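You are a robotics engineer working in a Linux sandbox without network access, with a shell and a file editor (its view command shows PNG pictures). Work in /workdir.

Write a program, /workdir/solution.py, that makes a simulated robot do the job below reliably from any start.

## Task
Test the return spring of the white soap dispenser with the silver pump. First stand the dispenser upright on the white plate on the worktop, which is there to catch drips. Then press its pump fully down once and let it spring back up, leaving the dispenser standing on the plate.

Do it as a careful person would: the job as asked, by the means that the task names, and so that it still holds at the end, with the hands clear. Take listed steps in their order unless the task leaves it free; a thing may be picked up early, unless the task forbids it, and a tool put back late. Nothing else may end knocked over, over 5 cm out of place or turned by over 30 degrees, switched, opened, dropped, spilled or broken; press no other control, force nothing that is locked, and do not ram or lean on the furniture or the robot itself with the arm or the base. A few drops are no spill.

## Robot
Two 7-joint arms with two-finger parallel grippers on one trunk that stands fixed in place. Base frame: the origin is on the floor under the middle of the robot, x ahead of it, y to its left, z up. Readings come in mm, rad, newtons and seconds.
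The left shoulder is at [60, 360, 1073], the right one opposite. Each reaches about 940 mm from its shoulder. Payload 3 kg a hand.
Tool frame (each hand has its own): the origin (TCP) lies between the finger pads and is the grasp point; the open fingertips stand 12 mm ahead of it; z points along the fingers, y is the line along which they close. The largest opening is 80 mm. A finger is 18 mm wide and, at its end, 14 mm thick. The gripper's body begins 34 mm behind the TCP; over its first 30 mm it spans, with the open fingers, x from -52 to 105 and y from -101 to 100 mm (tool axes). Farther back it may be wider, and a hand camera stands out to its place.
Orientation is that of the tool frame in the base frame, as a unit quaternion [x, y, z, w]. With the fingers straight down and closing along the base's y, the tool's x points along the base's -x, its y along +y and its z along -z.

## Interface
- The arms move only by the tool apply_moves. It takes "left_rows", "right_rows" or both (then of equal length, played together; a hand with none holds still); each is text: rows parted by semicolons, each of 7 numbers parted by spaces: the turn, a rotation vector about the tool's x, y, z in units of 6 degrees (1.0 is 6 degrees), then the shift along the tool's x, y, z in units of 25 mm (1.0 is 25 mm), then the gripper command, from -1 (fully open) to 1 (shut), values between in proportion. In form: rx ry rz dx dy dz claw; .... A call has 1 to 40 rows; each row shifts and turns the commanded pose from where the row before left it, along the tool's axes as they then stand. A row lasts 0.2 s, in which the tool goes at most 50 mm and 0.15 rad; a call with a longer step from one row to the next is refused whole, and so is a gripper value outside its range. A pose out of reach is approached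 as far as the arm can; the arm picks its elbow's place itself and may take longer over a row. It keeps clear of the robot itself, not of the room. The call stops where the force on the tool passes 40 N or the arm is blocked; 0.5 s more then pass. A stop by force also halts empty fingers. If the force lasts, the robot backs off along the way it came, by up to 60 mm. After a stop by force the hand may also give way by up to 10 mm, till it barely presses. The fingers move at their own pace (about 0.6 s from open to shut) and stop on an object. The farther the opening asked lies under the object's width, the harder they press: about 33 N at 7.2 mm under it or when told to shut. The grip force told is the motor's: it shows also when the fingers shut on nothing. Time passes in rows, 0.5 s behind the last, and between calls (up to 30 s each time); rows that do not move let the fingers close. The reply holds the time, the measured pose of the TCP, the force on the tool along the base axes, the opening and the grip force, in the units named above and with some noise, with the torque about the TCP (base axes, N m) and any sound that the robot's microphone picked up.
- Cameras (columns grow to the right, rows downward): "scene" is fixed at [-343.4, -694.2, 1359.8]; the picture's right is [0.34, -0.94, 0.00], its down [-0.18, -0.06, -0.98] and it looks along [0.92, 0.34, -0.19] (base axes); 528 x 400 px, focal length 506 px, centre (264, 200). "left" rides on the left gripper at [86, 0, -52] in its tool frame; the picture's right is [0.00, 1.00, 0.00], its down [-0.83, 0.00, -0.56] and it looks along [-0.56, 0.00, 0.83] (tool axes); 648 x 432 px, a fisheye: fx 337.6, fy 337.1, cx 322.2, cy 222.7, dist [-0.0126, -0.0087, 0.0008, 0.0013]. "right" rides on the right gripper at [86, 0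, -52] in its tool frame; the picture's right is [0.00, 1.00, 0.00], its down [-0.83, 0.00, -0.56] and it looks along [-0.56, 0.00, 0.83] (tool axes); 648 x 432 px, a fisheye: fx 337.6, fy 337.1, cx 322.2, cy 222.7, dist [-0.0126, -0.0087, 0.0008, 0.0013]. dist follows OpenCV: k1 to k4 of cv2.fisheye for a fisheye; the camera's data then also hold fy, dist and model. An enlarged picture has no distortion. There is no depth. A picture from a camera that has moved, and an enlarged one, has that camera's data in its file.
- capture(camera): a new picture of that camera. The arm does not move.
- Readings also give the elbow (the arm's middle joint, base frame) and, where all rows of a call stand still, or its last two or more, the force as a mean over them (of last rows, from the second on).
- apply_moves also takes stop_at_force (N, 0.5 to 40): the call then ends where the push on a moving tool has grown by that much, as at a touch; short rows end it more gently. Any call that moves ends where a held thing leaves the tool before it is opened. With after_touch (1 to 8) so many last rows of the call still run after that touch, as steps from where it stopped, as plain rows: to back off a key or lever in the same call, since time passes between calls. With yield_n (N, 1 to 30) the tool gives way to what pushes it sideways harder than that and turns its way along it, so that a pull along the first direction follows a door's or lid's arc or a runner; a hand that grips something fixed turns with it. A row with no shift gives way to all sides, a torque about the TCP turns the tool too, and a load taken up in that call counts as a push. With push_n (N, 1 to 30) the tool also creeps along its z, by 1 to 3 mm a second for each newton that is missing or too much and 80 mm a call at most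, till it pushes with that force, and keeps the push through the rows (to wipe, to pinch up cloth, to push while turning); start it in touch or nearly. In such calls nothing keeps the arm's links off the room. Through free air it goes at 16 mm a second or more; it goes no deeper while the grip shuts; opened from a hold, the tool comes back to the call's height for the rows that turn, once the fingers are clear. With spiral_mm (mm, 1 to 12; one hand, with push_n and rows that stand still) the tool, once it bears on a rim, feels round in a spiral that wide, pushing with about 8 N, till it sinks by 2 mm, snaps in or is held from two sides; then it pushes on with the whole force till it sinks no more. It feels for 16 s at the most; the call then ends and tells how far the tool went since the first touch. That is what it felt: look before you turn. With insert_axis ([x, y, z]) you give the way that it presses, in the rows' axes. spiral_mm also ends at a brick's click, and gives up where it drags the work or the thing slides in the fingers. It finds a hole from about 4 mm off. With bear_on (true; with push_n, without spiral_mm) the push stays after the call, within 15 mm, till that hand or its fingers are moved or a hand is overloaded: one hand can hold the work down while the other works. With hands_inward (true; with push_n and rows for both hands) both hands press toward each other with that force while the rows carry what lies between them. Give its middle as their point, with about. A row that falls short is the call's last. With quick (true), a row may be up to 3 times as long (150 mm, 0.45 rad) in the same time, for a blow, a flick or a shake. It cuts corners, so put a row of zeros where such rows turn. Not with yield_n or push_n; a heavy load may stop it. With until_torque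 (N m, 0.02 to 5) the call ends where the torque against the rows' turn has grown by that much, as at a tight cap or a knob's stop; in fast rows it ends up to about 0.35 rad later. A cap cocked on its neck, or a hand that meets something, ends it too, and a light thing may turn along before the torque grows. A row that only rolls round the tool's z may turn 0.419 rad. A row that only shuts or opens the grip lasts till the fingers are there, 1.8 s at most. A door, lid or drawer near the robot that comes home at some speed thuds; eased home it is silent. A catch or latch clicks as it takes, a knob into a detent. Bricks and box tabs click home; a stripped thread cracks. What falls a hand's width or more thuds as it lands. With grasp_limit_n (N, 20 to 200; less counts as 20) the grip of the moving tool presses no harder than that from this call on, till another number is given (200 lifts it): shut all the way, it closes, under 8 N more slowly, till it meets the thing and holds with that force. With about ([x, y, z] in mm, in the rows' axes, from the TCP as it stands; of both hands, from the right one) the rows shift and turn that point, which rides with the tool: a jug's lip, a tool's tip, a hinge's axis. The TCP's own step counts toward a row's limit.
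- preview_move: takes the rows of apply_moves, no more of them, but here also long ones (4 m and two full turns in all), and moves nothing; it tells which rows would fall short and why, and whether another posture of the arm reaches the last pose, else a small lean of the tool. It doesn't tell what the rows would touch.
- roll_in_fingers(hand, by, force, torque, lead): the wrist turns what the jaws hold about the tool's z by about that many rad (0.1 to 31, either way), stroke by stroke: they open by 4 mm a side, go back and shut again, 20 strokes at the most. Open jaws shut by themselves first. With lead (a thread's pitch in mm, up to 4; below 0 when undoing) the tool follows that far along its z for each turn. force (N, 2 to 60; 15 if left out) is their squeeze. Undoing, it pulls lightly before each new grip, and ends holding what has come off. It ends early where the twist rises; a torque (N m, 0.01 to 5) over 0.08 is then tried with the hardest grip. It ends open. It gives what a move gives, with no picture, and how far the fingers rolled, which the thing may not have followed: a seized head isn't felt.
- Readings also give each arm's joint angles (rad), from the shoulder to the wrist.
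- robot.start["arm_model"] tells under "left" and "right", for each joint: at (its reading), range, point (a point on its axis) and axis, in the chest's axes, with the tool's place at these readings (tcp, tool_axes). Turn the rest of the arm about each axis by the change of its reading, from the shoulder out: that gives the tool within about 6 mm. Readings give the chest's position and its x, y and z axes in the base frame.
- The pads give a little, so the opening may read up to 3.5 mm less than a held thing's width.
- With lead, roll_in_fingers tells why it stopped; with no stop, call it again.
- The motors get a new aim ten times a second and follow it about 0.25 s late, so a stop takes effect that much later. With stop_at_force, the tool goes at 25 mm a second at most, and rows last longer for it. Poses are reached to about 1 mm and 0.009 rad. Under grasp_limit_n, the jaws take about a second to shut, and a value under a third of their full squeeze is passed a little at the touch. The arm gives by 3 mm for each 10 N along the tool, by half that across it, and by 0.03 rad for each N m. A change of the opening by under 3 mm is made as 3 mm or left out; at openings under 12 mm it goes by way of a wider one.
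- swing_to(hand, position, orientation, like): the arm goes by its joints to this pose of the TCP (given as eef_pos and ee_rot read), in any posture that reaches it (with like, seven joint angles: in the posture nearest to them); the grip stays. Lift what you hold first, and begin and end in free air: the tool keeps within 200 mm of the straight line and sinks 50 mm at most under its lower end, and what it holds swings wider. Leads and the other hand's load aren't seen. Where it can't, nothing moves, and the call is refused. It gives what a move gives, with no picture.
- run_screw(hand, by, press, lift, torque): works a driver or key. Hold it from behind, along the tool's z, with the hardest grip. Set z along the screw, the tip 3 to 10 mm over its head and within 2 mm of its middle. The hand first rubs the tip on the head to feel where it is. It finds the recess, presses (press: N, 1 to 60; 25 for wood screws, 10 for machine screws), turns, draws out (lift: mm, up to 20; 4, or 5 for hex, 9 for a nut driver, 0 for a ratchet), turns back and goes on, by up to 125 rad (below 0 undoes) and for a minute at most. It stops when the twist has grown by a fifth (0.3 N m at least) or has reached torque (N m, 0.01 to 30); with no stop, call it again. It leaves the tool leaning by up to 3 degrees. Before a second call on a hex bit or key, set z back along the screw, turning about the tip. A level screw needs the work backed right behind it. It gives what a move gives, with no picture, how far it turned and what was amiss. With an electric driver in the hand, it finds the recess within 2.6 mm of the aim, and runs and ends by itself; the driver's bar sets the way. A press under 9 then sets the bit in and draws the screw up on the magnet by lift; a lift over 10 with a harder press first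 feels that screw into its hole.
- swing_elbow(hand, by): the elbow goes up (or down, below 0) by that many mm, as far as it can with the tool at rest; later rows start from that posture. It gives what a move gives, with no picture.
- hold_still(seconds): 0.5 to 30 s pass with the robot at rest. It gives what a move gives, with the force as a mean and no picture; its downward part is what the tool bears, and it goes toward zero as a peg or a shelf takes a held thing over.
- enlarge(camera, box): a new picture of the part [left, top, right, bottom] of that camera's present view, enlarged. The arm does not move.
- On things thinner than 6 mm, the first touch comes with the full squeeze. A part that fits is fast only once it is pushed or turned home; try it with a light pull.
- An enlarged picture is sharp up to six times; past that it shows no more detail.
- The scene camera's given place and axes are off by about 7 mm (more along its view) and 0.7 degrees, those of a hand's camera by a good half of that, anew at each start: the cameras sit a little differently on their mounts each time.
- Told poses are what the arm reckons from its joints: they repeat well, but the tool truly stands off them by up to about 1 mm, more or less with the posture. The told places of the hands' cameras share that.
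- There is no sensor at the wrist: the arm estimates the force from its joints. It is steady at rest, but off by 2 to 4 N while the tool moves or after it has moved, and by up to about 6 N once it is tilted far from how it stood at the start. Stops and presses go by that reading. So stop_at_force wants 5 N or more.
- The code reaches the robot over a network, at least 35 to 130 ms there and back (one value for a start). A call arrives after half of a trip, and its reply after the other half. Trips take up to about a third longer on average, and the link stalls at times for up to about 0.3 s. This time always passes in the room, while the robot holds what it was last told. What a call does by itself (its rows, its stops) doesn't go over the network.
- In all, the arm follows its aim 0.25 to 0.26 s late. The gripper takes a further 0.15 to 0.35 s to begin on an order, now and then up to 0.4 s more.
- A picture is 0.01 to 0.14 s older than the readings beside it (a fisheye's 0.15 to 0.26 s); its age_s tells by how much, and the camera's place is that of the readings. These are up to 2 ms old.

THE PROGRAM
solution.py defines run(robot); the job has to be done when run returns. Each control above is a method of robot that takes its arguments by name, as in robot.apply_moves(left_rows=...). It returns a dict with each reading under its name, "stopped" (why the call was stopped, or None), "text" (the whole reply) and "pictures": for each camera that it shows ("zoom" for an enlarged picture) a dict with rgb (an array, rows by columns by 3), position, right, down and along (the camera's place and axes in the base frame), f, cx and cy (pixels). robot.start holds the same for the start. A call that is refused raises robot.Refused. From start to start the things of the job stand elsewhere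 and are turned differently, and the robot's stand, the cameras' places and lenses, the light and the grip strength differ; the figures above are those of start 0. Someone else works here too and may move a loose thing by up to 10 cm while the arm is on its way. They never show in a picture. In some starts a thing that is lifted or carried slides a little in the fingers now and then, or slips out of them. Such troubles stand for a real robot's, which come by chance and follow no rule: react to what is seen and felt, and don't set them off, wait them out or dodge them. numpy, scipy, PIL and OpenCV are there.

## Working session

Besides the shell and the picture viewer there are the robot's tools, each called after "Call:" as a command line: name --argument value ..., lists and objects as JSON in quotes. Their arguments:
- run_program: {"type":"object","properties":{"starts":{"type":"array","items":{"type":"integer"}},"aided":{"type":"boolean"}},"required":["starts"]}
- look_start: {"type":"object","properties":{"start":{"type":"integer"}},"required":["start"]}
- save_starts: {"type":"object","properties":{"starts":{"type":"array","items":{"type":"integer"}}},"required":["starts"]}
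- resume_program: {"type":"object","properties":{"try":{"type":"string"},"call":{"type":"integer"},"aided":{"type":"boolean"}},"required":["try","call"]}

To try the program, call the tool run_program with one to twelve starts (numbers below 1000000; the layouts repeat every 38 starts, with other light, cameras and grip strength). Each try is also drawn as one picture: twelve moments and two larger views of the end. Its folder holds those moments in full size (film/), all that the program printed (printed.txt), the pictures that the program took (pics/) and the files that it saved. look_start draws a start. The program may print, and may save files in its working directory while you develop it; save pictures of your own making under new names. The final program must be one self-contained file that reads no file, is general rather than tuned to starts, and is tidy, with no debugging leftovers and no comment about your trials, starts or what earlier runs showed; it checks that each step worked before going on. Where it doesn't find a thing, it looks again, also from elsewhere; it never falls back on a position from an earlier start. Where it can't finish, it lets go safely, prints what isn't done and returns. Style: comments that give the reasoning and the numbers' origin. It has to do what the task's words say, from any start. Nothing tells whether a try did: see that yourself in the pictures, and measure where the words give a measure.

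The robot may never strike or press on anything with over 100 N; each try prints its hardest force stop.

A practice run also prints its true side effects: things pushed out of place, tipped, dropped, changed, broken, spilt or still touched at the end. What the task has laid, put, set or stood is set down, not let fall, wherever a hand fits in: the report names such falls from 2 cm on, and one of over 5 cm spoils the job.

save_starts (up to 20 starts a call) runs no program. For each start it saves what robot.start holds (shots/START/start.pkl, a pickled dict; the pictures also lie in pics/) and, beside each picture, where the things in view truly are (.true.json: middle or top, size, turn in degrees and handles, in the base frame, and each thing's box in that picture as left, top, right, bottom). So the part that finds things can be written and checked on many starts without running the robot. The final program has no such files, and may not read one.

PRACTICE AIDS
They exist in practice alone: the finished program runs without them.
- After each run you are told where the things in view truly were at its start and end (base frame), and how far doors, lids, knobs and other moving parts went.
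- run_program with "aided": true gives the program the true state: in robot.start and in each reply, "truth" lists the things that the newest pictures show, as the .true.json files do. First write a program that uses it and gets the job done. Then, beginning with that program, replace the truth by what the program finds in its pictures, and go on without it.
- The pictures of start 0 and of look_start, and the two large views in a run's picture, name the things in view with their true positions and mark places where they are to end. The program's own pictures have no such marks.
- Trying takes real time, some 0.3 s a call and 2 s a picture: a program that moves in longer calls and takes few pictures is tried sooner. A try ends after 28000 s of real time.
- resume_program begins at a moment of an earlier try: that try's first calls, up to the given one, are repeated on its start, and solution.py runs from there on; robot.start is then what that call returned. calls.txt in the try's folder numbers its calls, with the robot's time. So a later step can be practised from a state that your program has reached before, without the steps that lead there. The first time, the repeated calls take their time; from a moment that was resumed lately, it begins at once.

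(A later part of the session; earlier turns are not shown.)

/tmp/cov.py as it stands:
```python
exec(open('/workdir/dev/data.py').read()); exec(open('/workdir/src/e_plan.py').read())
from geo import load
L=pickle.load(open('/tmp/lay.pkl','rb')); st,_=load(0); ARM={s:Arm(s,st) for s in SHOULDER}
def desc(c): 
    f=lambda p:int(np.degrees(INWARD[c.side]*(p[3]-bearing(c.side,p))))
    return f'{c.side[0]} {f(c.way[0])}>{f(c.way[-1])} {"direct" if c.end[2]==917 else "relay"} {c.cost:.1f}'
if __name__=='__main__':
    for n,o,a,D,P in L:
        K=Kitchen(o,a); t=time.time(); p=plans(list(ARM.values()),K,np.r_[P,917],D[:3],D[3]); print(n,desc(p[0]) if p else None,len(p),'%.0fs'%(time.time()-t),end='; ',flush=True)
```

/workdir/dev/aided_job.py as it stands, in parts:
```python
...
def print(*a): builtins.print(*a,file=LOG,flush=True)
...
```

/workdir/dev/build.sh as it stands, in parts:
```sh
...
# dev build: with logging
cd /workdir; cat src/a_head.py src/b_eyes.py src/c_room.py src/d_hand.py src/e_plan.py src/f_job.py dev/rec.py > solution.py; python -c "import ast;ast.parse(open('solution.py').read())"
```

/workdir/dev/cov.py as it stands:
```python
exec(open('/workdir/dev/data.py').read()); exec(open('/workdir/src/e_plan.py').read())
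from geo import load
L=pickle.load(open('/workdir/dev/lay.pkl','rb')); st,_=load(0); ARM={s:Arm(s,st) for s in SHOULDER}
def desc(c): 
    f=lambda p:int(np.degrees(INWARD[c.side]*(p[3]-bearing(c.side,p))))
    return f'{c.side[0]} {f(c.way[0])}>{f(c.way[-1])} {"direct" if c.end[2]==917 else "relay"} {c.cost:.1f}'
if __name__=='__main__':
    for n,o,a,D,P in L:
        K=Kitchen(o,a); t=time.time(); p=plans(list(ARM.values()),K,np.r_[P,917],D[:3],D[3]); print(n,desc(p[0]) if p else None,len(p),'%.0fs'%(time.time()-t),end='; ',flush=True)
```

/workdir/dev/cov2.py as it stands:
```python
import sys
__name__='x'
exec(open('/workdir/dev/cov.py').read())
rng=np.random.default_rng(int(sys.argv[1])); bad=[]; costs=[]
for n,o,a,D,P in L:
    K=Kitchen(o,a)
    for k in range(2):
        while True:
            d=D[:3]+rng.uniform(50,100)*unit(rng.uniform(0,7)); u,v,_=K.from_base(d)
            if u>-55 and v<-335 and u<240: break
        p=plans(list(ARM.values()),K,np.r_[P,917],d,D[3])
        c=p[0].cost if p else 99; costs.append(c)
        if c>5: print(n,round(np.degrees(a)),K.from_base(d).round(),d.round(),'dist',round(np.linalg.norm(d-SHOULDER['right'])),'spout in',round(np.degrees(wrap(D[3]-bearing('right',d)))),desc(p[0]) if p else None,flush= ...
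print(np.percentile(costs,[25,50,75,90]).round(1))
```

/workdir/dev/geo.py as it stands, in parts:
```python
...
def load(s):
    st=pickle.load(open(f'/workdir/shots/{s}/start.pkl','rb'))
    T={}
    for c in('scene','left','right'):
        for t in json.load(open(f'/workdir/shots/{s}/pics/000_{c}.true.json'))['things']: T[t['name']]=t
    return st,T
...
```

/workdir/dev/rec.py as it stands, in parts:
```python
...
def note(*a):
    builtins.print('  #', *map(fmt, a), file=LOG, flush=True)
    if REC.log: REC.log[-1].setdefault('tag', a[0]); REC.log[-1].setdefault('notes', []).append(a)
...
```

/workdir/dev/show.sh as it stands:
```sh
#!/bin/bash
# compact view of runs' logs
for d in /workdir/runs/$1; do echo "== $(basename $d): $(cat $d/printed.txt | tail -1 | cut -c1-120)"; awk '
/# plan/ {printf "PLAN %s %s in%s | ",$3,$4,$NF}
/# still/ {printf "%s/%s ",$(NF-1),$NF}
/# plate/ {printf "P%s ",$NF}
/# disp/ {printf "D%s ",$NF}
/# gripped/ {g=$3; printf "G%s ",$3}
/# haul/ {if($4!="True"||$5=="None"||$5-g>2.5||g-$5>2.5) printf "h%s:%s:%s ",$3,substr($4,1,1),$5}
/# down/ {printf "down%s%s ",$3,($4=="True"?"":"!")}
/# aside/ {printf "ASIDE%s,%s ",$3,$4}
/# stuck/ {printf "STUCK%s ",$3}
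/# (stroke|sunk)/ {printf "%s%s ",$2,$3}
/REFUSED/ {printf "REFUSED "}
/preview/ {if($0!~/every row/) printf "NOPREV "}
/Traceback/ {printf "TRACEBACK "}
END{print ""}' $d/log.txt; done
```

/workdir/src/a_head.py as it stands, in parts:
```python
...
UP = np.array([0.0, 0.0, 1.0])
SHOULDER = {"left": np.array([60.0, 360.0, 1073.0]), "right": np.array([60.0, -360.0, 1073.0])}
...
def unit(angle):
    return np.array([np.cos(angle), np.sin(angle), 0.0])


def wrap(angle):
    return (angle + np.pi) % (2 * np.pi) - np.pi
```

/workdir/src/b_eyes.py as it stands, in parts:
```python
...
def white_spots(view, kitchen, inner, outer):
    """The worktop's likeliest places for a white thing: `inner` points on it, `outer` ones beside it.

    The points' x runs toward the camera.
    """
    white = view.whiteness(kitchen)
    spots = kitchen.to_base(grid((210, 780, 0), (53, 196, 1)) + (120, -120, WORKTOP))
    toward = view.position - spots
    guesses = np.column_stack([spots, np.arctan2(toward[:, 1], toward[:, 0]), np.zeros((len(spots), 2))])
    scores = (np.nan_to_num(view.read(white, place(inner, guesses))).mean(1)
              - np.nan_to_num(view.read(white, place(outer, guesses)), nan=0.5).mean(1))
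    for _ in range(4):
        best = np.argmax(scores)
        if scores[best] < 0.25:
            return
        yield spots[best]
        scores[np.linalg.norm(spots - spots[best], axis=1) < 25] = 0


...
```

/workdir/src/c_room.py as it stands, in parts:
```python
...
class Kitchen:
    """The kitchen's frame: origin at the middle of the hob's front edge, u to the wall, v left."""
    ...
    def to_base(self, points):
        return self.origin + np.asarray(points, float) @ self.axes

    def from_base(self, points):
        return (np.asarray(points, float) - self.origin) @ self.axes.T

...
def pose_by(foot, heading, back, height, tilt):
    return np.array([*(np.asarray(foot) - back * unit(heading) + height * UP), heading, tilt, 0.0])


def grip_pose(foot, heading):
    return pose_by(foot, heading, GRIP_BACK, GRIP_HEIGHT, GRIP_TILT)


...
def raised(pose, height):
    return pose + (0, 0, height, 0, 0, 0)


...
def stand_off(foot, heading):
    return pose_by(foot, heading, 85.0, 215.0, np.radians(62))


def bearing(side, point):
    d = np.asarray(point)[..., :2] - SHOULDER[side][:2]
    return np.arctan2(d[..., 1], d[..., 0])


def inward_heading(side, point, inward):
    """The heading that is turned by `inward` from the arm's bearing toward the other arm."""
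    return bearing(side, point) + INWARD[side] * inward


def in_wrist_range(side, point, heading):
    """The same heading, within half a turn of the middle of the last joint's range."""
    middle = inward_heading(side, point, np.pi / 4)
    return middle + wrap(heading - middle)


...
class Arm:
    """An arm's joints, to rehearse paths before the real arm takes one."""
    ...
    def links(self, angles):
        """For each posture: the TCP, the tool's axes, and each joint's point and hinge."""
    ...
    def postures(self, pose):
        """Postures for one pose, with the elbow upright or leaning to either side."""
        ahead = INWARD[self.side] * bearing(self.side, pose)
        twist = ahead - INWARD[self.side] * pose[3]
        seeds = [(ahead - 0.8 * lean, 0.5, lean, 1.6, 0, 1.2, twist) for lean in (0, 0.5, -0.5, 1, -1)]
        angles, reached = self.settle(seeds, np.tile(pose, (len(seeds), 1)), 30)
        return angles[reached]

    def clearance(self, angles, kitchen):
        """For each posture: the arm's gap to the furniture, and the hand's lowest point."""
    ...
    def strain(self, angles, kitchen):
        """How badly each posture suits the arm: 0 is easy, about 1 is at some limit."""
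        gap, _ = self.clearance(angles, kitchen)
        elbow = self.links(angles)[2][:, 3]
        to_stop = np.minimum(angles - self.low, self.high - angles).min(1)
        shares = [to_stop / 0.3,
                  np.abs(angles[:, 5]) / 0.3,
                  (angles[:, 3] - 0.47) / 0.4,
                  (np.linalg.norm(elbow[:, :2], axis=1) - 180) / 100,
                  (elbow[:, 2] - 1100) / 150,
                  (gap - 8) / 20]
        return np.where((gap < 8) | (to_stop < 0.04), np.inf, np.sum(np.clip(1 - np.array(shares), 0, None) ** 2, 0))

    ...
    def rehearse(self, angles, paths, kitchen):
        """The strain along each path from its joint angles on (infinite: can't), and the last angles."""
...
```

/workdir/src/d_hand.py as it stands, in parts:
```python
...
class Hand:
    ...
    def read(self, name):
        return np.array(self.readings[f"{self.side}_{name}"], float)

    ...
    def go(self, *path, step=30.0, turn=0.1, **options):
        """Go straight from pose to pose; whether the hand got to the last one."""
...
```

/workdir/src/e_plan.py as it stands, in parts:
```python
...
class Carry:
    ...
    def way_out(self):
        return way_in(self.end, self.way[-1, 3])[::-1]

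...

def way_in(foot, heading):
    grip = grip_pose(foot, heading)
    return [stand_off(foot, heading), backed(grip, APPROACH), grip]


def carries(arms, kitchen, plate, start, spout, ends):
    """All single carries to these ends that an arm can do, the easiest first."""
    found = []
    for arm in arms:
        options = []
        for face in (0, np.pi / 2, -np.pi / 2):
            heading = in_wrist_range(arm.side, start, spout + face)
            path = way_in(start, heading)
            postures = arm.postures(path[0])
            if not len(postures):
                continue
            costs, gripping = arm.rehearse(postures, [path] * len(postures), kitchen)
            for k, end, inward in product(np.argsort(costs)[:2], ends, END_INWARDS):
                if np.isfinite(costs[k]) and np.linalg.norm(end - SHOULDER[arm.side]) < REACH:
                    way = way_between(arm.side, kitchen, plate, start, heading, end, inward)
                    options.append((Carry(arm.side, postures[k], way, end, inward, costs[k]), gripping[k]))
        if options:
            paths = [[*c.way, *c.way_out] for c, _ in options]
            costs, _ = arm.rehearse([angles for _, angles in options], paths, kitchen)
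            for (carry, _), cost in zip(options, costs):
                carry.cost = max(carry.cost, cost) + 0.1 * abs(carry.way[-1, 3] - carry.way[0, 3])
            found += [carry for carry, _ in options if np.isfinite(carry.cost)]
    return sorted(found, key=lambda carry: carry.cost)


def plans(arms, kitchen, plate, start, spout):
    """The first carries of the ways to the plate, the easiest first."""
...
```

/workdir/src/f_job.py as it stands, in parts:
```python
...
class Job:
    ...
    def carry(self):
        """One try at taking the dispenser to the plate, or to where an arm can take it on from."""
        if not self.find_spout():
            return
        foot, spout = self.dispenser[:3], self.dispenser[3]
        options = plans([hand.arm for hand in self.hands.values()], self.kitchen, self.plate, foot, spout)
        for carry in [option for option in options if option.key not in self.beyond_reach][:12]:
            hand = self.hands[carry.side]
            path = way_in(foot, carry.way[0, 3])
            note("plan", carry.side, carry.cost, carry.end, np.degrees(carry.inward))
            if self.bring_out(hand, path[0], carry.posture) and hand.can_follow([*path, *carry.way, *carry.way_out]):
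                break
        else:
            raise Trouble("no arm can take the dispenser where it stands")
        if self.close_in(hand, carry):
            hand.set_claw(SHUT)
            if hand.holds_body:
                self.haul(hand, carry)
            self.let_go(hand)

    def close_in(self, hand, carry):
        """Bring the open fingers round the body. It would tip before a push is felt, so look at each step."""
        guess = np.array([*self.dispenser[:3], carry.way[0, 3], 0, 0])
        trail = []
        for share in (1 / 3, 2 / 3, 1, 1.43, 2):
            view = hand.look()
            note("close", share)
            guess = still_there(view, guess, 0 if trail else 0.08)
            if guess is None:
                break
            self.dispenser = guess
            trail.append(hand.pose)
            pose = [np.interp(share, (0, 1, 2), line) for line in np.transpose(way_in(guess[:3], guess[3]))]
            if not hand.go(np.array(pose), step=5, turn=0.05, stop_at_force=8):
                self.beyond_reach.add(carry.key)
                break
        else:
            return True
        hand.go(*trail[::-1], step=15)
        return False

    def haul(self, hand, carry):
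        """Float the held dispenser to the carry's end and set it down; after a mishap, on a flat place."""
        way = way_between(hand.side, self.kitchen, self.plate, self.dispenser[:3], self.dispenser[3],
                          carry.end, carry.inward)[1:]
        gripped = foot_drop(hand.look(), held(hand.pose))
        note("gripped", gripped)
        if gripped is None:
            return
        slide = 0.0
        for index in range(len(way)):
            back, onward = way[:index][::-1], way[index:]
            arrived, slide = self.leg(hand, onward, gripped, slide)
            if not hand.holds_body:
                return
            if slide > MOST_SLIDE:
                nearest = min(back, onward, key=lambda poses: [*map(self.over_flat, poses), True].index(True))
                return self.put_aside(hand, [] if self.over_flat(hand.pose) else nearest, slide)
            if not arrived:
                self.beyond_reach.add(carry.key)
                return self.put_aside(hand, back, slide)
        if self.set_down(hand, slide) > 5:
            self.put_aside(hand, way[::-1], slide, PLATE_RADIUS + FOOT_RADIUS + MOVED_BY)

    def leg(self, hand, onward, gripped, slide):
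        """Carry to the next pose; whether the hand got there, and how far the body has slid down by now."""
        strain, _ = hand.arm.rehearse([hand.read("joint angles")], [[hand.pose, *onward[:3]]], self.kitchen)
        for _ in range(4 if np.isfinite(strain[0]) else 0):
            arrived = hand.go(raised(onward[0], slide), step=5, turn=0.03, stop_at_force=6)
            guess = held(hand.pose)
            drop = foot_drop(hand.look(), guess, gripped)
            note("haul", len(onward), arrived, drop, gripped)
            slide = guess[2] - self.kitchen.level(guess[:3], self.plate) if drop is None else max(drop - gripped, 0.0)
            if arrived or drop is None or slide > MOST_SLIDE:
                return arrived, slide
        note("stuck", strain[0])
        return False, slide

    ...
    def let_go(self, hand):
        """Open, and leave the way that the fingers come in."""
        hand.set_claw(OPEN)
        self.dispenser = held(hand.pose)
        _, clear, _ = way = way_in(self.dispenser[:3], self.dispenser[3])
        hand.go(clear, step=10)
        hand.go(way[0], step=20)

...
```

```bash
cd /workdir && dev/show.sh '015*' | cut -c1-2500; tail -30 runs/015_start48/log.txt | cut -c1-200
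```

```text
== 015_start40: Done: the dispenser stands on the plate; its pump was pressed once and sprang back.
P0.74 D0.56 D0.60 0.59/0.19 PLAN left 2.42 in-40.00 | 0.40/0.21 0.30/0.19 0.05/0.38 P0.71 D0.20 D0.25 D0.50 0.52/0.20 PLAN left 3.16 in-65.00 | 0.44/0.18 0.38/0.14 0.45/0.24 0.40/0.18 0.38/0.18 G0.00 h28:F:-0.25 down-0.99 P0.60 D0.54 D0.58 0.48/0.16 0.52/0.16 stroke13.44 sunk-2.00 P0.56 D0.51 D0.56 
== 015_start41: Done: the dispenser stands on the plate; its pump was pressed once and sprang back.
P0.69 D0.35 D0.52 0.52/0.17 PLAN right 3.59 in20.00 | 0.50/0.20 0.46/0.22 0.43/0.24 0.38/0.23 0.35/0.17 G1.75 h11:F:2.75 down0.74 P0.73 D0.61 D0.67 0.69/0.20 PLAN left 3.28 in20.00 | 0.60/0.22 0.53/0.21 0.44/0.23 0.56/0.25 0.47/0.19 G1.25 h4:F:1.25 down0.51 P0.71 D0.57 D0.66 0.68/0.21 PLAN left 1.72 in-65.00 | 0.64/0.20 0.60/0.20 0.54/0.28 0.62/0.26 0.56/0.24 G-0.25 h19:F:-0.25 h18:F:13.50 P0.71 D0.55 D0.68 0.66/0.20 PLAN left 1.67 in-65.00 | 0.62/0.18 0.60/0.20 0.56/0.27 0.61/0.24 0.53/0.28 G1.00 h19:F:1.00 down-1.09 P0.54 D0.49 D0.53 0.32/0.13 0.41/0.16 stroke13.89 sunk-1.00 P0.52 D0.47 D0.53 
== 015_start43: Not done: standing the dispenser on the plate and pressing the pump: 16 rounds were not enough.
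P0.65 D0.33 D0.48 0.49/0.15 PLAN right 5.56 in20.00 | 0.43/0.19 0.34/0.18 0.42/0.19 0.35/0.15 0.34/0.19 G0.25 h12:F:0.50 down-0.27 P0.66 D0.59 D0.69 0.68/0.19 PLAN left 2.42 in-65.00 | 0.66/0.22 0.62/0.20 0.46/0.22 0.46/0.21 0.47/0.19 G1.50 STUCKinf ASIDE2,0.00 down0.44 P0.64 D0.60 D0.67 0.67/0.18 PLAN left 5.21 in20.00 | 0.62/0.19 0.55/0.19 0.49/0.23 0.57/0.28 0.44/0.20 G1.00 down0.11 P0.64 D0.56 D0.67 0.68/0.20 PLAN left 4.05 in20.00 | 0.54/0.20 0.47/0.19 0.47/0.24 0.54/0.27 0.47/0.25 G1.25 down0.80 P0.62 D0.61 D0.69 0.68/0.21 PLAN left 5.01 in20.00 | 0.62/0.19 0.57/0.24 0.46/0.19 0.52/0.25 0.46/0.20 G0.50 h4:F:19.00 ASIDE0,18.50 down-4.13 P0.64 D0.60 D0.69 0.71/0.19 PLAN left 5.01 in20.00 | 0.61/0.20 0.56/0.28 0.47/0.20 0.49/0.24 0.45/0.20 G0.50 down0.38 P0.63 D0.55 D0.68 0.67/0.21 PLAN left 4.05 in20.00 | 0.52/0.17 0.46/0.19 0.48/0.26 0.53/0.26 0.49/0.22 G0.25 down-0.41 P0.63 D0.62 D0.69 0.69/0.19 PLAN left 5.01 in20.00 | 0.63/0.22 0.56/0.26 0.47/0.25 0.53/0.27 0.48/0.21 G1.25 h4:T:14.75 ASIDE0,13.50 down0.06 P0.64 D0.61 D0.69 0.69/0.19 PLAN left 5.06 in20.00 | 0.63/0.20 0.55/0.26 0.49/0.25 0.54/0.23 0.52/0.19 G0.00 down-0.33 P0.65 D0.56 D0.67 0.68/0.22 PLAN left 4.05 in20.00 | 0.54/0.19 0.46/0.18 0.48/0.25 0.52/0.26 0.45/0.26 G0.00 h3:F:11.75 ASIDE0,11.75 down2.80 P0.65 D0.54 D0.65 0.67/0.21 PLAN left 4.05 in20.00 | 0.54/0.19 0.47/0.18 0.44/0.19 0.51/0.26 0.47/0.22 G0.50 h4:F:0.25 down-0.07 P0.64 D0.63 D0.69 0.68/0.21 PLAN left 5.01 in20.00 | 0.62/0.20 0.55/0.25 0.48/0.20 0.52/0.23 0.47/0.22 G0.75 down-0.09 P0.63 D0.56 D0.67 0.68/0.22 PLAN left 4.05 in20.00 | 0.54/0.20 0.47/0.19 0.48/0.25 0.54/0.28 0.48/0.25 G0.25 h2:F:17.50 ASIDE0,17.25 down-2.46 P0.62 D0.59 D0.65 0.66/0.22 PLAN left 4.10 in20.00 | 0.56/0.19 0.54/0.23 0.41/0.18 0.56/0.26 0.47/0.20 G0.25 h1:F:12.75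 ASIDE0,12.50 down1.89 P0.65 D0.59 D0.69 0.68/0.21 PLAN left 5.03 in20.00 | 0.60/0.19 0.56/0.26 0.47/0.20 0.54/0.24 0.49/0.21 G0.50 h4:F:1.00 down0.44 P0.63 D0.56 D0.68 0.65/0.20 PLAN left 4.05 in20.00 | 0.53/0.21 0.46/0.20 0.46/0.24 0.54/0.29 0.47/0.27 G0.50 h5:T:14.25 ASIDE0,13.75 down1.18 
== 015_start47: Done: the dispenser stands on the plate; its pump was pressed once and sprang back.
P0.67 D0.33 D0.48 0.47/0.14 PLAN left 6.60 in-65.00 | 0.41/0.13 0.41/0.16 0.43/0.22 0.35/0.19 0.33/0.20 G1.50 h7:F:1.75 down0.00 P0.69 D0.54 D0.61 0.61/0.21 PLAN left 4.02 in-65.00 | 0.66/0.19 0.62/0.20 0.56/0.24 0.56/0.23 0.46/0.17 G0.75 h18:F:0.50 down-0.20 P0.51 D0.50 D0.49 0.45/0.14 0.48/0.13 stroke13.64 sunk-2.00 P0.50 D0.47 D0.50 
== 015_start48: Not done: standing the dispenser on the plate and pressing the pump: no arm can take the dispenser where it stands.
P0.73 D0.47 D0.54 0.57/0.19 PLAN left 4.10 in20.00 | 0.47/0.24 0.37/0.23 0.09/0.37 P0.71 D0.16 D0.41 D0.56 0.54/0.20 
== 015_start78: Done: the dispenser stands on the plate; its pump was pressed once and sprang back.
P0.67 D0.24 D0.52 D0.54 0.54/0.18 PLAN left 2.23 in-40.00 | 0.37/0.15 0.30/0.14 0.32/0.19 0.35/0.19 0.32/0.17 G1.25 h27:F:1.25 down-0.04 P0.48 D0.47 D0.53 0.46/0.15 0.47/0.15 stroke13.04 sunk0.00 P0.50 D0.43 D0.52 
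12 preview every row is in reach
13 captu 23.5 l [851.9, 224.5, 1125.7] F [-0.4, 1.3, 0.6] gap 80.0 | D [904.0, 158.0, 974.0] 39.0 0 P [170.0, 729.0] pump -0.0  
  # close 0.33
  # still [905.2, 158.7, 910.0, -51.1, 0.0, 0.0] 0.47 0.24
14 apply 26.5 l [853.3, 222.0, 1094.3] F [0.6, 1.4, 0.6] gap 80.0 | D [904.0, 158.0, 974.0] 39.0 0 P [170.0, 729.0] pump -0.0  
15 captu 26.5 l [853.3, 222.0, 1094.3] F [0.6, 1.4, 0.6] gap 80.0 | D [904.0, 158.0, 974.0] 39.0 0 P [170.0, 729.0] pump -0.0  
  # close 0.67
  # still [905.2, 159.2, 910.0, -51.1, 0.0, 0.0] 0.37 0.23
16 apply 29.4 l [855.7, 219.8, 1064.7] F [1.5, 1.6, 0.3] gap 80.0 | D [957.0, 120.0, 974.0] 39.0 0 P [170.0, 729.0] pump -0.0  
17 captu 29.4 l [855.7, 219.8, 1064.7] F [1.5, 1.6, 0.3] gap 80.0 | D [957.0, 120.0, 974.0] 39.0 0 P [170.0, 729.0] pump -0.0  
  # close 1
  # still [914.7, 153.4, 910.0, -51.1, 0.0, 0.0] 0.09 0.37
18 apply 31.9 l [852.5, 225.0, 1125.4] F [0.8, 1.7, 1.2] gap 80.0 | D [957.0, 120.0, 974.0] 39.0 0 P [170.0, 729.0] pump -0.0  
19 swing 35.7 l [459.8, 396.0, 1314.8] F [0.1, 1.4, -0.9] gap 80.0 | D [957.0, 120.0, 974.0] 39.0 0 P [170.0, 729.0] pump -0.0  
20 swing 38.2 l [198.5, 614.7, 1230.0] F [0.4, 1.2, 0.1] gap 80.0 | D [957.0, 120.0, 974.0] 39.0 0 P [170.0, 729.0] pump -0.0  
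21 captu 38.2 l [198.5, 614.7, 1230.0] F [0.4, 1.2, 0.1] gap 80.0 | D [957.0, 120.0, 974.0] 39.0 0 P [170.0, 729.0] pump -0.0  
  # plate [173.5, 726.24, 917.0] 0.71
22 swing 41.7 l [459.7, 375.5, 1182.8] F [0.2, 0.7, -0.4] gap 80.0 | D [957.0, 120.0, 974.0] 39.0 0 P [170.0, 729.0] pump -0.0  
23 swing 44.6 l [710.6, 245.9, 1230.0] F [0.9, 1.1, -0.9] gap 80.0 | D [957.0, 120.0, 974.0] 39.0 0 P [170.0, 729.0] pump -0.0  
24 captu 44.6 l [710.6, 245.9, 1230.0] F [0.9, 1.1, -0.9] gap 80.0 | D [957.0, 120.0, 974.0] 39.0 0 P [170.0, 729.0] pump -0.0  
  # disp [916.5, 176.7, 910.0, -44.7, 0.0, 0.0] 0.16
  # disp [959.7, 120.2, 910.0, 40.3, 0.0, 0.0] 0.41
25 enlar 44.6 l [710.6, 245.9, 1230.0] F [0.9, 1.1, -0.9] gap 80.0 | D [957.0, 120.0, 974.0] 39.0 0 P [170.0, 729.0] pump -0.0  
  # disp [960.4, 120.7, 910.0, 39.5, 0.0, 0.0] 0.56
26 swing 47.3 l [706.5, 225.7, 1229.0] F [-0.1, 0.5, 0.2] gap 80.0 | D [957.0, 120.0, 974.0] 39.0 0 P [170.0, 729.0] pump -0.0  
27 captu 47.3 l [706.5, 225.7, 1229.0] F [-0.1, 0.5, 0.2] gap 80.0 | D [957.0, 120.0, 974.0] 39.0 0 P [170.0, 729.0] pump -0.0  
28 enlar 47.3 l [706.5, 225.7, 1229.0] F [-0.1, 0.5, 0.2] gap 80.0 | D [957.0, 120.0, 974.0] 39.0 0 P [170.0, 729.0] pump -0.0  
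  # still [960.5, 119.6, 910.0, 39.9, 0.0, 0.0] 0.54 0.20
  # spout [0.0, 0.0, 0.01, 0.28]
29 swing 51.3 l [325.9, 407.1, 1269.9] F [0.9, 1.9, -0.6] gap 80.0 | D [957.0, 120.0, 974.0] 39.0 0 P [170.0, 729.0] pump -0.0  
```

```bash
cd /workdir && cat dev/data.py; grep -n -E "# (plan|stuck|aside)" runs/015_start43/log.txt | head -14; cat > dev/t_joint.py <<'EOF'
import sys
exec(open('/workdir/dev/data.py').read()); exec(open('/workdir/src/e_plan.py').read())
from geo import load
np.set_printoptions(precision=2,suppress=True,linewidth=200)
st,_=load(0); ARM={s:Arm(s,st) for s in SHOULDER}
print(ARM['left'].low,ARM['left'].high)
log=pickle.load(open(f'/workdir/runs/{sys.argv[1]}/log.pkl','rb'))
for e in log:
    if int(sys.argv[2])<=e['n']<=int(sys.argv[3]) and e.get('tag') in('haul','gripped','close'):
        side=list(e['pictures'])[0]; q=np.array(e['read'][side+'_joint angles'])
        print(e['n'],e['tag'],side,np.array(e['read'][side+'_eef_pos']),q,np.array(e['read'][side+'_elbow']))
EOF
cd dev; python t_joint.py 015_start43 50 90
```

```text
import pickle,glob,sys,time
sys.path.insert(0,"/workdir/dev")
for f in('a_head','b_eyes','c_room'): exec(open(f'/workdir/src/{f}.py').read())
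np.set_printoptions(suppress=True,linewidth=200,precision=2)
def entries(pattern,tags,zoom=False):
    for d in sorted(glob.glob('/workdir/runs/'+pattern)):
        try: L=pickle.load(open(d+'/log.pkl','rb'))
        except Exception: continue
        sh={s:mount_shift(L[0]['pictures'][s]) for s in SHOULDER}; side=None
        K=find_kitchen([View(L[0]['pictures'][s],sh[s]) for s in SHOULDER])
        for e in L[1:]:
            c=list(e['pictures'])[0]
            if c in SHOULDER: side=c; base=e['pictures'][c]
            if c=='scene' or (tags and e.get('tag') not in tags) or (c=='zoom')!=zoom: continue
            v=View(e['pictures'][c]); v.position=v.position+sh[side]@View(base).axes
            t=e['truth'].get('soap dispenser'); p=e['truth'].get('side plate')
            e.update(name=d.split('/')[-1],side=side,view=v,K=K,D=np.array([*t['centre'][:2],t['centre'][2]-64,np.radians(t['yaw']-90),0,0]),tilt=t['tilt'],P=np.array(p['centre'][:2]) if p else None)
            yield e
def draw(v,pts,col=(255,0,0),im=None,k=2):
    if im is None: im=cv2.resize(np.clip(v.rgb*150/np.percentile(v.rgb,85),0,255).astype(np.uint8),None,fx=k,fy=k,interpolation=cv2.INTER_CUBIC)
    for x,y in (v.project(pts).reshape(-1,2)+.5)*k-.5: cv2.circle(im,(int(round(x)),int(round(y))),1,col,-1)
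    return im
def starts(rng=range(28)):
    sys.path.insert(0,'/workdir/dev'); from geo import load
    for s in rng:
        st,T=load(s); V={c:View(st['pictures'][c],mount_shift(st['pictures'][c])) for c in SHOULDER}; K=find_kitchen(list(V.values()))
        t=T.get('soap dispenser'); p=T.get('side plate')
        for c,v in V.items():
            yield dict(name=f'shot{s}',tag='start_'+c,side=c,view=v,K=K,st=st,tilt=0,D=np.array([*t['centre'][:2],t['centre'][2]-64,np.radians(t['yaw']-90),0,0]),P=np.array(p['centre'][:2]))
def vis(v,pts): return np.isfinite(v.read(v.grey,np.asarray(pts,float)[None])).mean()
def pose_from(position, axes, near_heading):
    heading, roll, pitch = Rotation.from_matrix(axes).as_euler("ZXY")
    return np.array([*position, near_heading + wrap(heading - near_heading), wrap(pitch - np.pi / 2), roll])
17:  # plan right 5.56 [694.85, 306.02, 916.0] 20.00
101:  # plan left 2.42 [165.27, 697.76, 917.0] -65.00
133:  # stuck inf
134:  # aside 2 0.00
156:  # plan left 5.21 [779.67, 221.13, 916.0] 20.00
217:  # plan left 4.05 [694.85, 306.02, 916.0] 20.00
276:  # plan left 5.01 [779.67, 221.13, 916.0] 20.00
308:  # aside 0 18.50
327:  # plan left 5.01 [779.67, 221.13, 916.0] 20.00
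385:  # plan left 4.05 [694.85, 306.02, 916.0] 20.00
444:  # plan left 5.01 [779.67, 221.13, 916.0] 20.00
473:  # aside 0 13.50
492:  # plan left 5.06 [779.67, 221.13, 916.0] 20.00
553:  # plan left 4.05 [694.85, 306.02, 916.0] 20.00
[-2.86 -1.73 -2.86  0.1  -2.86 -0.58 -3.65] [2.86 1.73 2.86 3.04 2.86 3.12 2.08]
51 haul right [ 688.3  290.1 1015.5] [ 0.3   1.22  0.89  1.03 -0.59  0.25 -0.33] [ 340.9 -206.1 1134.1]
67 close left [ 658.4  226.9 1130.7] [ 1.33  0.27 -1.09  1.8  -0.26  1.16  1.53] [ 160.   258.  1366.9]
69 close left [ 660.8  228.6 1100.6] [ 1.39  0.34 -1.11  1.87 -0.4   1.07  1.65] [ 158.   237.  1358.9]
71 close left [ 660.3  231.5 1070.7] [ 1.43  0.43 -1.14  1.94 -0.52  1.    1.77] [ 157.1  210.1 1346.1]
73 close left [ 661.8  235.1 1040.2] [ 1.45  0.56 -1.15  1.97 -0.6   0.95  1.89] [ 159.1  174.  1323.1]
75 close left [ 672.4  257.9 1023.8] [ 1.39  0.6  -1.14  1.98 -0.61  0.89  1.89] [ 171.   171.1 1315. ]
78 gripped left [ 687.   289.1 1002.7] [ 1.3   0.64 -1.11  1.99 -0.61  0.8   1.89] [ 189.9  169.9 1305. ]
80 haul left [ 687.1  289.6 1014.8] [ 1.31  0.62 -1.13  1.99 -0.62  0.81  1.87] [ 185.9  175.  1310. ]
82 haul left [ 660.7  312.9 1014.1] [ 1.39  0.56 -1.21  2.09 -0.67  0.81  1.93] [ 170.9  183.1 1324. ]
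```

```bash
cd /workdir/dev && cat > t_null.py <<'EOF'
import sys
exec(open('/workdir/dev/data.py').read())
from geo import load
st,_=load(0); ARM={s:Arm(s,st) for s in SHOULDER}
R=[]
for d in sorted(glob.glob('/workdir/runs/*')):
    try: L=pickle.load(open(d+'/log.pkl','rb'))
    except Exception: continue
    prev=None
    for e in L:
        if e.get('tag') in('haul','gripped','close') and 'read' in e:
            side=list(e['pictures'])[0]
            if side not in SHOULDER: continue
            q=np.array(e['read'][side+'_joint angles'])
            if prev is not None and prev[0]==side and e['n']-prev[2]<=3: R.append((d[-11:],side,e['tag'],prev[1],q,e['read']['time']-prev[3]))
            prev=(side,q,e['n'],e['read']['time'])
        else: prev=None
pickle.dump(R,open('/tmp/pairs.pkl','wb')); print(len(R))
EOF
python t_null.py; cat > t_null2.py <<'EOF'
exec(open('/workdir/dev/data.py').read())
from geo import load
st,_=load(0); ARM={s:Arm(s,st) for s in SHOULDER}
R=pickle.load(open('/tmp/pairs.pkl','rb'))
N=[];DQ=[];Q=[];T=[]
for d,side,tag,a,b,dt in R:
    m=(a+b)/2; tcp,axes,points,hinges=ARM[side].links(m[None])
    J=np.concatenate([np.cross(hinges,tcp[:,None]-points)/300,hinges],2)[0].T
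    n=np.linalg.svd(J)[2][-1]; n*=np.sign(n[2]); N.append(n);DQ.append(b-a);Q.append(m);T.append(dt)
N,DQ,Q,T=map(np.array,(N,DQ,Q,T)); S=(N*DQ).sum(1)
print('std s',S.std(),np.percentile(np.abs(S),[50,75,90,99]),'step',np.percentile(np.linalg.norm(DQ,axis=1),[50,90]))
for name,X in (('rest',np.hstack([N*Q,N])),('weights',(N*DQ)[:,1:]),('both',np.hstack([N*Q,N,(N*DQ)[:,1:]]))):
    c=np.linalg.lstsq(X,S,rcond=None)[0]; print(name,(S-X@c).std(),c.round(3))
for k in np.argsort(-np.abs(S))[:14]: print(R[k][:3],Q[k],round(S[k],3),round(T[k],1))
EOF
python t_null2.py
```

```text
877
std s 0.04826010354406218 [0.   0.01 0.02 0.2 ] step [0.15 0.41]
rest 0.04321109217349908 [ 0.03 -0.39 -0.01  0.05 -0.02  0.06 -0.06 -0.07  0.28 -0.04 -0.27 -0.02  0.01 -0.01]
weights 0.019248704316621693 [1.03 1.53 0.84 0.85 0.6  0.8 ]
both 0.017214595093138278 [-0.   -0.04 -0.01  0.07  0.02  0.   -0.03  0.04 -0.    0.02 -0.11  0.01 -0.    0.01  1.    1.59  0.91  0.85  0.57  0.92]
('013_start48', 'left', 'haul') [ 1.13  0.28 -0.94  2.17 -1.17  0.73  2.07] -0.622 1.8
('013_start78', 'left', 'haul') [-0.86  0.3   0.92  2.14 -2.07  0.44  2.07] 0.483 1.9
('013_start78', 'left', 'haul') [-0.51  0.32  0.59  2.03 -2.05  0.35  2.08] 0.479 1.9
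('013_start78', 'left', 'haul') [-1.21  0.32  1.24  2.25 -2.08  0.53  2.06] 0.393 1.9
('013_start78', 'left', 'close') [-0.08  0.43  0.47  1.84 -2.12  0.17  1.98] 0.295 2.8
('013_start48', 'left', 'haul') [ 1.46  0.32 -1.31  2.28 -1.12  0.67  2.07] -0.29 2.6
('013_start78', 'left', 'haul') [-2.58  0.9   2.1   2.87 -1.98  1.24  1.99] 0.23 2.2
('013_start49', 'left', 'haul') [ 1.46  0.36 -1.25  2.22 -0.9   0.87  2.07] -0.21 1.8
('013_start49', 'left', 'haul') [ 1.86  0.75 -1.83  2.65 -0.47  0.64  1.82] 0.202 1.9
('013_start79', 'left', 'haul') [ 1.53  0.65 -1.42  2.24 -0.53  0.71  1.85] -0.201 2.0
('013_start48', 'left', 'haul') [ 1.93  0.68 -1.88  2.66 -0.69  0.48  1.87] 0.2 1.8
('013_start49', 'left', 'haul') [ 1.87  0.63 -1.81  2.57 -0.61  0.68  1.92] 0.198 2.0
('013_start49', 'left', 'haul') [ 1.84  0.51 -1.74  2.49 -0.74  0.75  2.  ] 0.197 1.8
('013_start48', 'left', 'haul') [ 1.9   0.56 -1.84  2.57 -0.84  0.53  1.96] 0.197 1.8
```

```bash
cd /workdir/dev && cat > t_moves.py <<'EOF'
exec(open('/workdir/dev/data.py').read())
import re,ast
for d in sorted(glob.glob('/workdir/runs/*')):
    try: T=open(d+'/log.txt').read().split('\n')
    except Exception: continue
    prev=None
    for l in T:
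        m=re.match(r'(\d+) (\w+) ([\d.]+) (\w) (\[.*?\]) F .*gap ([\d.]+) \| D (\[.*?\]) (\S+) (\S+) P (\[.*?\])',l)
        if not m: continue
        D=np.array(ast.literal_eval(m[7])); H=np.array(ast.literal_eval(m[5])); P=np.array(ast.literal_eval(m[10]))
        if prev is not None and float(m[6])>79 and prev[2]>79:
            if np.linalg.norm(D-prev[0])>25:
                v=D-prev[0]; side='left' if m[4]=='l' else 'right'
                print(d[-11:],m[1],side,'from',prev[0][:2],'by',v[:2],round(np.linalg.norm(v)),'dir',round(np.degrees(np.arctan2(v[1],v[0]))),'hand->D',round(np.degrees(np.arctan2(*(prev[0]-H)[1::-1]))),'dist',round(np.linalg.norm(prev[0]-H)),'yaw',prev[3],m[8])
            if len(P)==2 and len(prev[1])==2 and np.linalg.norm(P-prev[1])>15: print(d[-11:],'PLATE',prev[1],P)
        prev=(D,P,float(m[6]),m[8])
EOF
python t_moves.py
```

```text
012_start40 13 left from [767.  47.] by [ 68. -46.] 82 dir -34 hand->D -16 dist 146 yaw 73.0 74.0
012_start56 15 right from [ 617. -761.] by [ -2. -63.] 63 dir -92 hand->D -115 dist 121 yaw -116.0 -117.0
012_start60 15 right from [ 725. -491.] by [  1. -69.] 69 dir -89 hand->D 7 dist 119 yaw 7.0 9.0
013_start79 18 right from [795.   2.] by [ 64. -33.] 72 dir -27 hand->D 64 dist 121 yaw 153.0 156.0
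015_start40 16 left from [767.  47.] by [ 87. -33.] 93 dir -21 hand->D -17 dist 119 yaw 73.0 75.0
015_start48 16 left from [904. 158.] by [ 53. -38.] 65 dir -36 hand->D -52 dist 120 yaw 39.0 39.0
```

```bash
cd /workdir && python - <<'EOF'
s=open('src/c_room.py').read()
s=s.replace('''        to_stop = np.minimum(angles - self.low, self.high - angles).min(1)
        shares = [to_stop / 0.3,''','''        to_stops = np.minimum(angles - self.low, self.high - angles)
        shares = [to_stops.min(1) / 0.3,''')
s=s.replace("(to_stop < 0.04)","(to_stops[:, :6].min(1) < 0.1)")
open('src/c_room.py','w').write(s)
s=open('src/f_job.py').read()
s=s.replace('''        strain, _ = hand.arm.rehearse([hand.read("joint angles")], [[hand.pose, *onward[:3]]], self.kitchen)
        for _ in range(4 if np.isfinite(strain[0]) else 0):
            arrived = hand.go(raised(onward[0], slide)''','''        for _ in range(4):
            arrived = hand.go(raised(pose, slide)''').replace("def leg(self, hand, onward,","def leg(self, hand, pose,").replace("self.leg(hand, onward,","self.leg(hand, way[index],").replace('note("haul", len(onward),','note("haul", 0,').replace('note("stuck", strain[0])','note("stuck", 0)')
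open('src/f_job.py','w').write(s)
EOF
cd dev; cat > t_far.py <<'EOF'
__name__='x'
exec(open('/workdir/dev/cov.py').read())
n,o,a,D,P=L[10]; K=Kitchen(o,a); d=np.array([960,120,910.]); print(K.from_base(d))
A=ARM['left']
for h in (-50,40,-15):
    for p in way_in(d,np.radians(h))+[raised(grip_pose(d,np.radians(h)),19)]:
        q=A.postures(p); print(h,p[:3],len(q),q[:1],A.strain(q,K) if len(q) else '')
# reach limits
for tilt,z,back in((33,86,17),(25,95,17),(25,95,24),(20,100,24),(33,127,0),(15,124,0),(62,215,85),(50,200,95),(33,125,75)):
    out=[]
    for inw in(-45,-30,0,30,45):
        r=700
        while True:
            f=SHOULDER['left']*(1,1,0)+r*unit(-.3)+910*UP
            q=A.postures(pose_by(f,inward_heading('left',f,np.radians(inw)),back,z,np.radians(tilt)))
            if not len(q) or q[:,3].max()<0.5: break
            r+=10
        out.append(r-10)
    print(tilt,z,back,out)
EOF
python t_far.py
```

```text
[ 192.5  -420.42  910.  ]
-50 [ 905.36  185.11 1125.  ] 0 [] 
-50 [ 911.34  177.99 1034.12] 5 [[-0.11  0.89  0.43  1.16  0.75  0.51 -1.37]] [0.28 0.33 0.27 0.46 0.26]
-50 [949.07 133.02 996.  ] 5 [[ 0.05  1.22  0.38  0.67  0.58  0.6  -1.19]] [1.39 1.37 1.45 1.5  1.54]
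-50 [ 949.07  133.02 1015.  ] 5 [[ 0.06  1.19  0.36  0.67  0.57  0.62 -1.16]] [1.06 1.04 1.12 1.16 1.22]
40 [ 894.89   65.36 1125.  ] 0 [] 
40 [ 902.01   71.34 1034.12] 0 [] 
40 [946.98 109.07 996.  ] 0 [] 
40 [ 946.98  109.07 1015.  ] 0 [] 
-15 [ 877.9  142.  1125. ] 5 [[ 0.26  0.77  0.    0.95  0.    0.93 -0.  ]] [0.   0.01 0.01 0.01 0.01]
-15 [ 886.87  139.59 1034.12] 5 [[ 0.26  0.77  0.    1.46  0.   -0.08 -0.01]] [0.54 0.64 0.65 1.   1.  ]
-15 [943.58 124.4  996.  ] 5 [[ 0.26  1.08  0.    1.    0.    0.07 -0.  ]] [1.33 1.23 1.23 1.12 1.12]
-15 [ 943.58  124.4  1015.  ] 5 [[ 0.26  1.04  0.    1.01  0.    0.09 -0.  ]] [0.85 0.76 0.76 0.66 0.66]
33 86 17 [920, 940, 950, 940, 920]
25 95 17 [920, 950, 690, 940, 920]
25 95 24 [920, 950, 690, 950, 920]
20 100 24 [930, 950, 690, 950, 930]
33 127 0 [900, 930, 940, 930, 900]
15 124 0 [920, 940, 690, 940, 920]
62 215 85 [890, 920, 950, 920, 890]
50 200 95 [920, 970, 1000, 970, 920]
33 125 75 [950, 990, 1010, 990, 950]
```

```bash
cd /workdir/dev && cat > cov3.py <<'EOF'
import sys
__name__='x'
exec(open('/workdir/dev/cov.py').read())
b,h,t=map(float,sys.argv[1:4])
def stand_off(foot, heading): return pose_by(foot, heading, b,h,np.radians(t))
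rng=np.random.default_rng(1); costs=[]
for n,o,a,D,P in L:
    K=Kitchen(o,a)
    for k in range(3):
        d=D[:3]+(k>0)*rng.uniform(55,100)*unit(a-np.pi/2+rng.uniform(-.5,.5))
        p=plans(list(ARM.values()),K,np.r_[P,917],d,D[3])
        c=p[0].cost if p else 99; costs.append(c)
        if c>7: print(n,round(np.degrees(a)),K.from_base(d).round()[:2],'dist',[round(np.linalg.norm((d-s)[:2])) for s in SHOULDER.values()],'spout in',round(np.degrees(wrap(D[3]-bearing('right',d)))),desc(p[0]) if p else None,flush=True)
print(sys.argv[1:],np.percentile(costs,[25,50,75,90]).round(1))
EOF
export OMP_NUM_THREADS=1; python cov3.py 85 215 62 > /tmp/a.txt & python cov3.py 100 213 50 > /tmp/b.txt; wait; cat /tmp/a.txt /tmp/b.txt
```

```text
shot0 0 [ 103. -600.] dist [1315, 784] spout in -155 None
shot9 45 [ 114. -509.] dist [977, 983] spout in -32 None
shot9 45 [  78. -516.] dist [970, 953] spout in -31 None
shot10 45 [ 198. -436.] dist [948, 1030] spout in -78 None
shot10 45 [ 160. -444.] dist [937, 996] spout in -77 None
shot11 45 [  19. -622.] dist [1003, 920] spout in -40 None
shot12 46 [ 116. -476.] dist [972, 1023] spout in -34 None
shot21 0 [ 128. -551.] dist [1242, 699] spout in -165 None
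shot21 0 [ 146. -553.] dist [1252, 715] spout in -165 None
['85', '215', '62'] [ 0.4  0.8  3.6 71.1]
shot9 45 [ 114. -509.] dist [977, 983] spout in -32 None
shot9 45 [  78. -516.] dist [970, 953] spout in -31 None
shot10 45 [ 198. -436.] dist [948, 1030] spout in -78 None
shot12 46 [ 116. -476.] dist [972, 1023] spout in -34 None
shot21 0 [ 128. -551.] dist [1242, 699] spout in -165 None
shot21 0 [ 146. -553.] dist [1252, 715] spout in -165 None
['100', '213', '50'] [0.4 0.9 3.7 5.6]
```

```bash
cd /workdir && sed -i 's/return pose_by(foot, heading, 85.0, 215.0, np.radians(62))/return pose_by(foot, heading, 100.0, 213.0, np.radians(50))/' src/c_room.py && cd dev; cat > t_far.py <<'EOF'
__name__='x'
exec(open('/workdir/dev/cov.py').read())
n,o,a,D,P=L[21]; K=Kitchen(o,a); d=K.to_base((128,-551,910)); print(d,np.degrees(D[3]),np.degrees(bearing('right',d)))
A=ARM['right']
for f in (90,-90):
    h=in_wrist_range('right',d,D[3]+np.radians(f))
    for p in way_in(d,h):
        q=A.postures(p); print(round(np.degrees(h)),p[:3],len(q),A.strain(q,K) if len(q) else '', A.clearance(q,K)[0] if len(q) else ''); print(q)
EOF
python t_far.py
```

```text
[ 651.42 -731.69  910.  ] -197.0 -32.1478992348607
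-107 [ 680.66 -636.06 1123.  ] 5 [inf inf inf inf inf] [-5.68 -5.68 -5.68 -5.68 -5.68]
[[-0.07  0.4  -0.21  1.49 -0.63  1.34  1.78]
 [-0.4   0.41  0.2   1.47 -0.79  1.41  1.85]
 [ 0.27  0.47 -0.65  1.5  -0.44  1.27  1.68]
 [-0.63  0.45  0.51  1.46 -0.91  1.48  1.89]
 [ 0.53  0.61 -1.03  1.51 -0.19  1.21  1.54]]
-107 [ 673.55 -659.29 1034.12] 5 [0.18 0.62 0.13 0.2  0.  ] [54.69 54.69 54.69 54.69 54.69]
[[ 0.36  0.63 -0.75  1.63 -0.65  1.12  1.9 ]
 [ 0.04  0.53 -0.33  1.61 -0.89  1.25  2.01]
 [ 0.4   0.65 -0.8   1.64 -0.62  1.11  1.89]
 [ 0.35  0.63 -0.73  1.63 -0.67  1.13  1.91]
 [ 0.59  0.82 -1.08  1.66 -0.34  1.02  1.74]]
-107 [ 656.39 -715.43  996.  ] 5 [0.4  0.42 0.41 0.4  0.28] [17.36 17.36 17.36 17.36 17.36]
[[ 0.33  0.72 -0.83  1.68 -0.6   0.96  1.88]
 [ 0.31  0.71 -0.81  1.67 -0.62  0.97  1.89]
 [ 0.32  0.72 -0.82  1.67 -0.61  0.97  1.89]
 [ 0.33  0.72 -0.83  1.67 -0.6   0.96  1.88]
 [ 0.49  0.88 -1.06  1.69 -0.34  0.88  1.73]]
73 [ 622.18 -827.32 1123.  ] 0  
[]
73 [ 629.29 -804.09 1034.12] 0  
[]
73 [ 646.45 -747.94  996.  ] 5 [0.43 0.47 0.42 0.57 0.44] [17.36 17.36 17.36 17.36 17.36]
[[-0.99  0.95  0.32  0.98  0.61  1.71 -2.07]
 [-1.14  1.01  0.61  1.    0.4   1.66 -1.99]
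 [-0.83  0.94  0.02  0.96  0.83  1.79 -2.14]
 [-1.26  1.1   0.87  1.01  0.18  1.62 -1.9 ]
 [-0.68  0.96 -0.28  0.95  1.04  1.88 -2.19]]
```

```bash
cd /workdir && python - <<'EOF'
s=open('src/c_room.py').read()
s=s.replace('''def stand_off(foot, heading):
    return pose_by(foot, heading, 100.0, 213.0, np.radians(50))''','''def stand_off(side, foot, heading):
    nearer = np.interp(np.linalg.norm((foot - SHOULDER[side])[:2]), (520, 680), (0, PULL))
    return pose_by(foot - nearer * unit(bearing(side, foot)), heading, *SO[:2], np.radians(SO[2]))
PULL=80;SO=(90,213,52)''')
open('src/c_room.py','w').write(s)
s=open('src/e_plan.py').read()
s=s.replace("def way_in(foot, heading)","def way_in(side, foot, heading)").replace("stand_off(foot, heading)","stand_off(side, foot, heading)").replace("way_in(self.end,","way_in(self.side, self.end,").replace("way_in(start, heading)","way_in(arm.side, start, heading)")
open('src/e_plan.py','w').write(s)
s=open('src/f_job.py').read()
s=s.replace("way_in(foot,","way_in(hand.side, foot,").replace("way_in(guess[:3]","way_in(hand.side, guess[:3]").replace("way_in(self.dispenser[:3]","way_in(hand.side, self.dispenser[:3]")
open('src/f_job.py','w').write(s)
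s=open('dev/cov3.py').read()
s=s.replace('''b,h,t=map(float,sys.argv[1:4])
def stand_off(foot, heading): return pose_by(foot, heading, b,h,np.radians(t))''','''if len(sys.argv)>1: *SO,PULL=map(float,sys.argv[1:5])''')
open('dev/cov3.py','w').write(s)
EOF
cd dev; export OMP_NUM_THREADS=1; python cov3.py 90 213 52 80 > /tmp/a.txt & python cov3.py 85 215 62 90 > /tmp/b.txt; wait; cat /tmp/a.txt /tmp/b.txt
```

```text
shot9 45 [ 114. -509.] dist [977, 983] spout in -32 None
shot9 45 [  78. -516.] dist [970, 953] spout in -31 None
shot10 45 [ 198. -436.] dist [948, 1030] spout in -78 None
shot12 46 [ 116. -476.] dist [972, 1023] spout in -34 None
shot21 0 [ 146. -553.] dist [1252, 715] spout in -165 None
['90', '213', '52', '80'] [0.4 0.9 3.6 5.1]
shot9 45 [ 114. -509.] dist [977, 983] spout in -32 None
shot9 45 [  78. -516.] dist [970, 953] spout in -31 None
shot10 45 [ 198. -436.] dist [948, 1030] spout in -78 None
shot12 46 [ 116. -476.] dist [972, 1023] spout in -34 None
shot21 0 [ 146. -553.] dist [1252, 715] spout in -165 None
['85', '215', '62', '90'] [0.4 0.9 3.6 5.1]
```

```bash
cd /workdir && python - <<'EOF'
s=open('src/c_room.py').read()
a=s.index("def stand_off"); b=s.index("def bearing")
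s=s[:a]+'''def stand_off(side, foot, heading):
    far = np.interp(np.linalg.norm((foot - SHOULDER[side])[:2]), (520, 680), (0, 1))
    return pose_by(foot - 90 * far * unit(bearing(side, foot)), heading, 85, 218, np.radians(62 - 17 * far))


'''+s[b:]
open('src/c_room.py','w').write(s)
EOF
cd dev; export OMP_NUM_THREADS=1; python cov3.py > /tmp/a.txt & python cov2.py 1 > /tmp/b.txt; wait; cat /tmp/a.txt /tmp/b.txt
```

```text
shot9 45 [ 114. -509.] dist [977, 983] spout in -32 None
shot9 45 [  78. -516.] dist [970, 953] spout in -31 None
shot10 45 [ 198. -436.] dist [948, 1030] spout in -78 None
shot12 46 [ 116. -476.] dist [972, 1023] spout in -34 None
[] [0.4 0.9 3.7 5.1]
shot10 45 [ 181. -438.  910.] [964.  99. 910.] dist 1027 spout in -78 None
shot11 45 [ -14. -600.  910.] [ 906. -118.  910.] dist 895 spout in -40 r 50>20 relay 5.1
shot11 45 [  37. -553.  910.] [909. -49. 910.] dist 919 spout in -44 r 46>20 relay 5.2
shot12 46 [ 128. -479.  910.] [998.  77. 910.] dist 1047 spout in -34 None
shot20 45 [ 149. -448.  910.] [954.  65. 910.] dist 1003 spout in -45 l 1>20 relay 5.3
[0.4 0.9 3.7 4.7]
```

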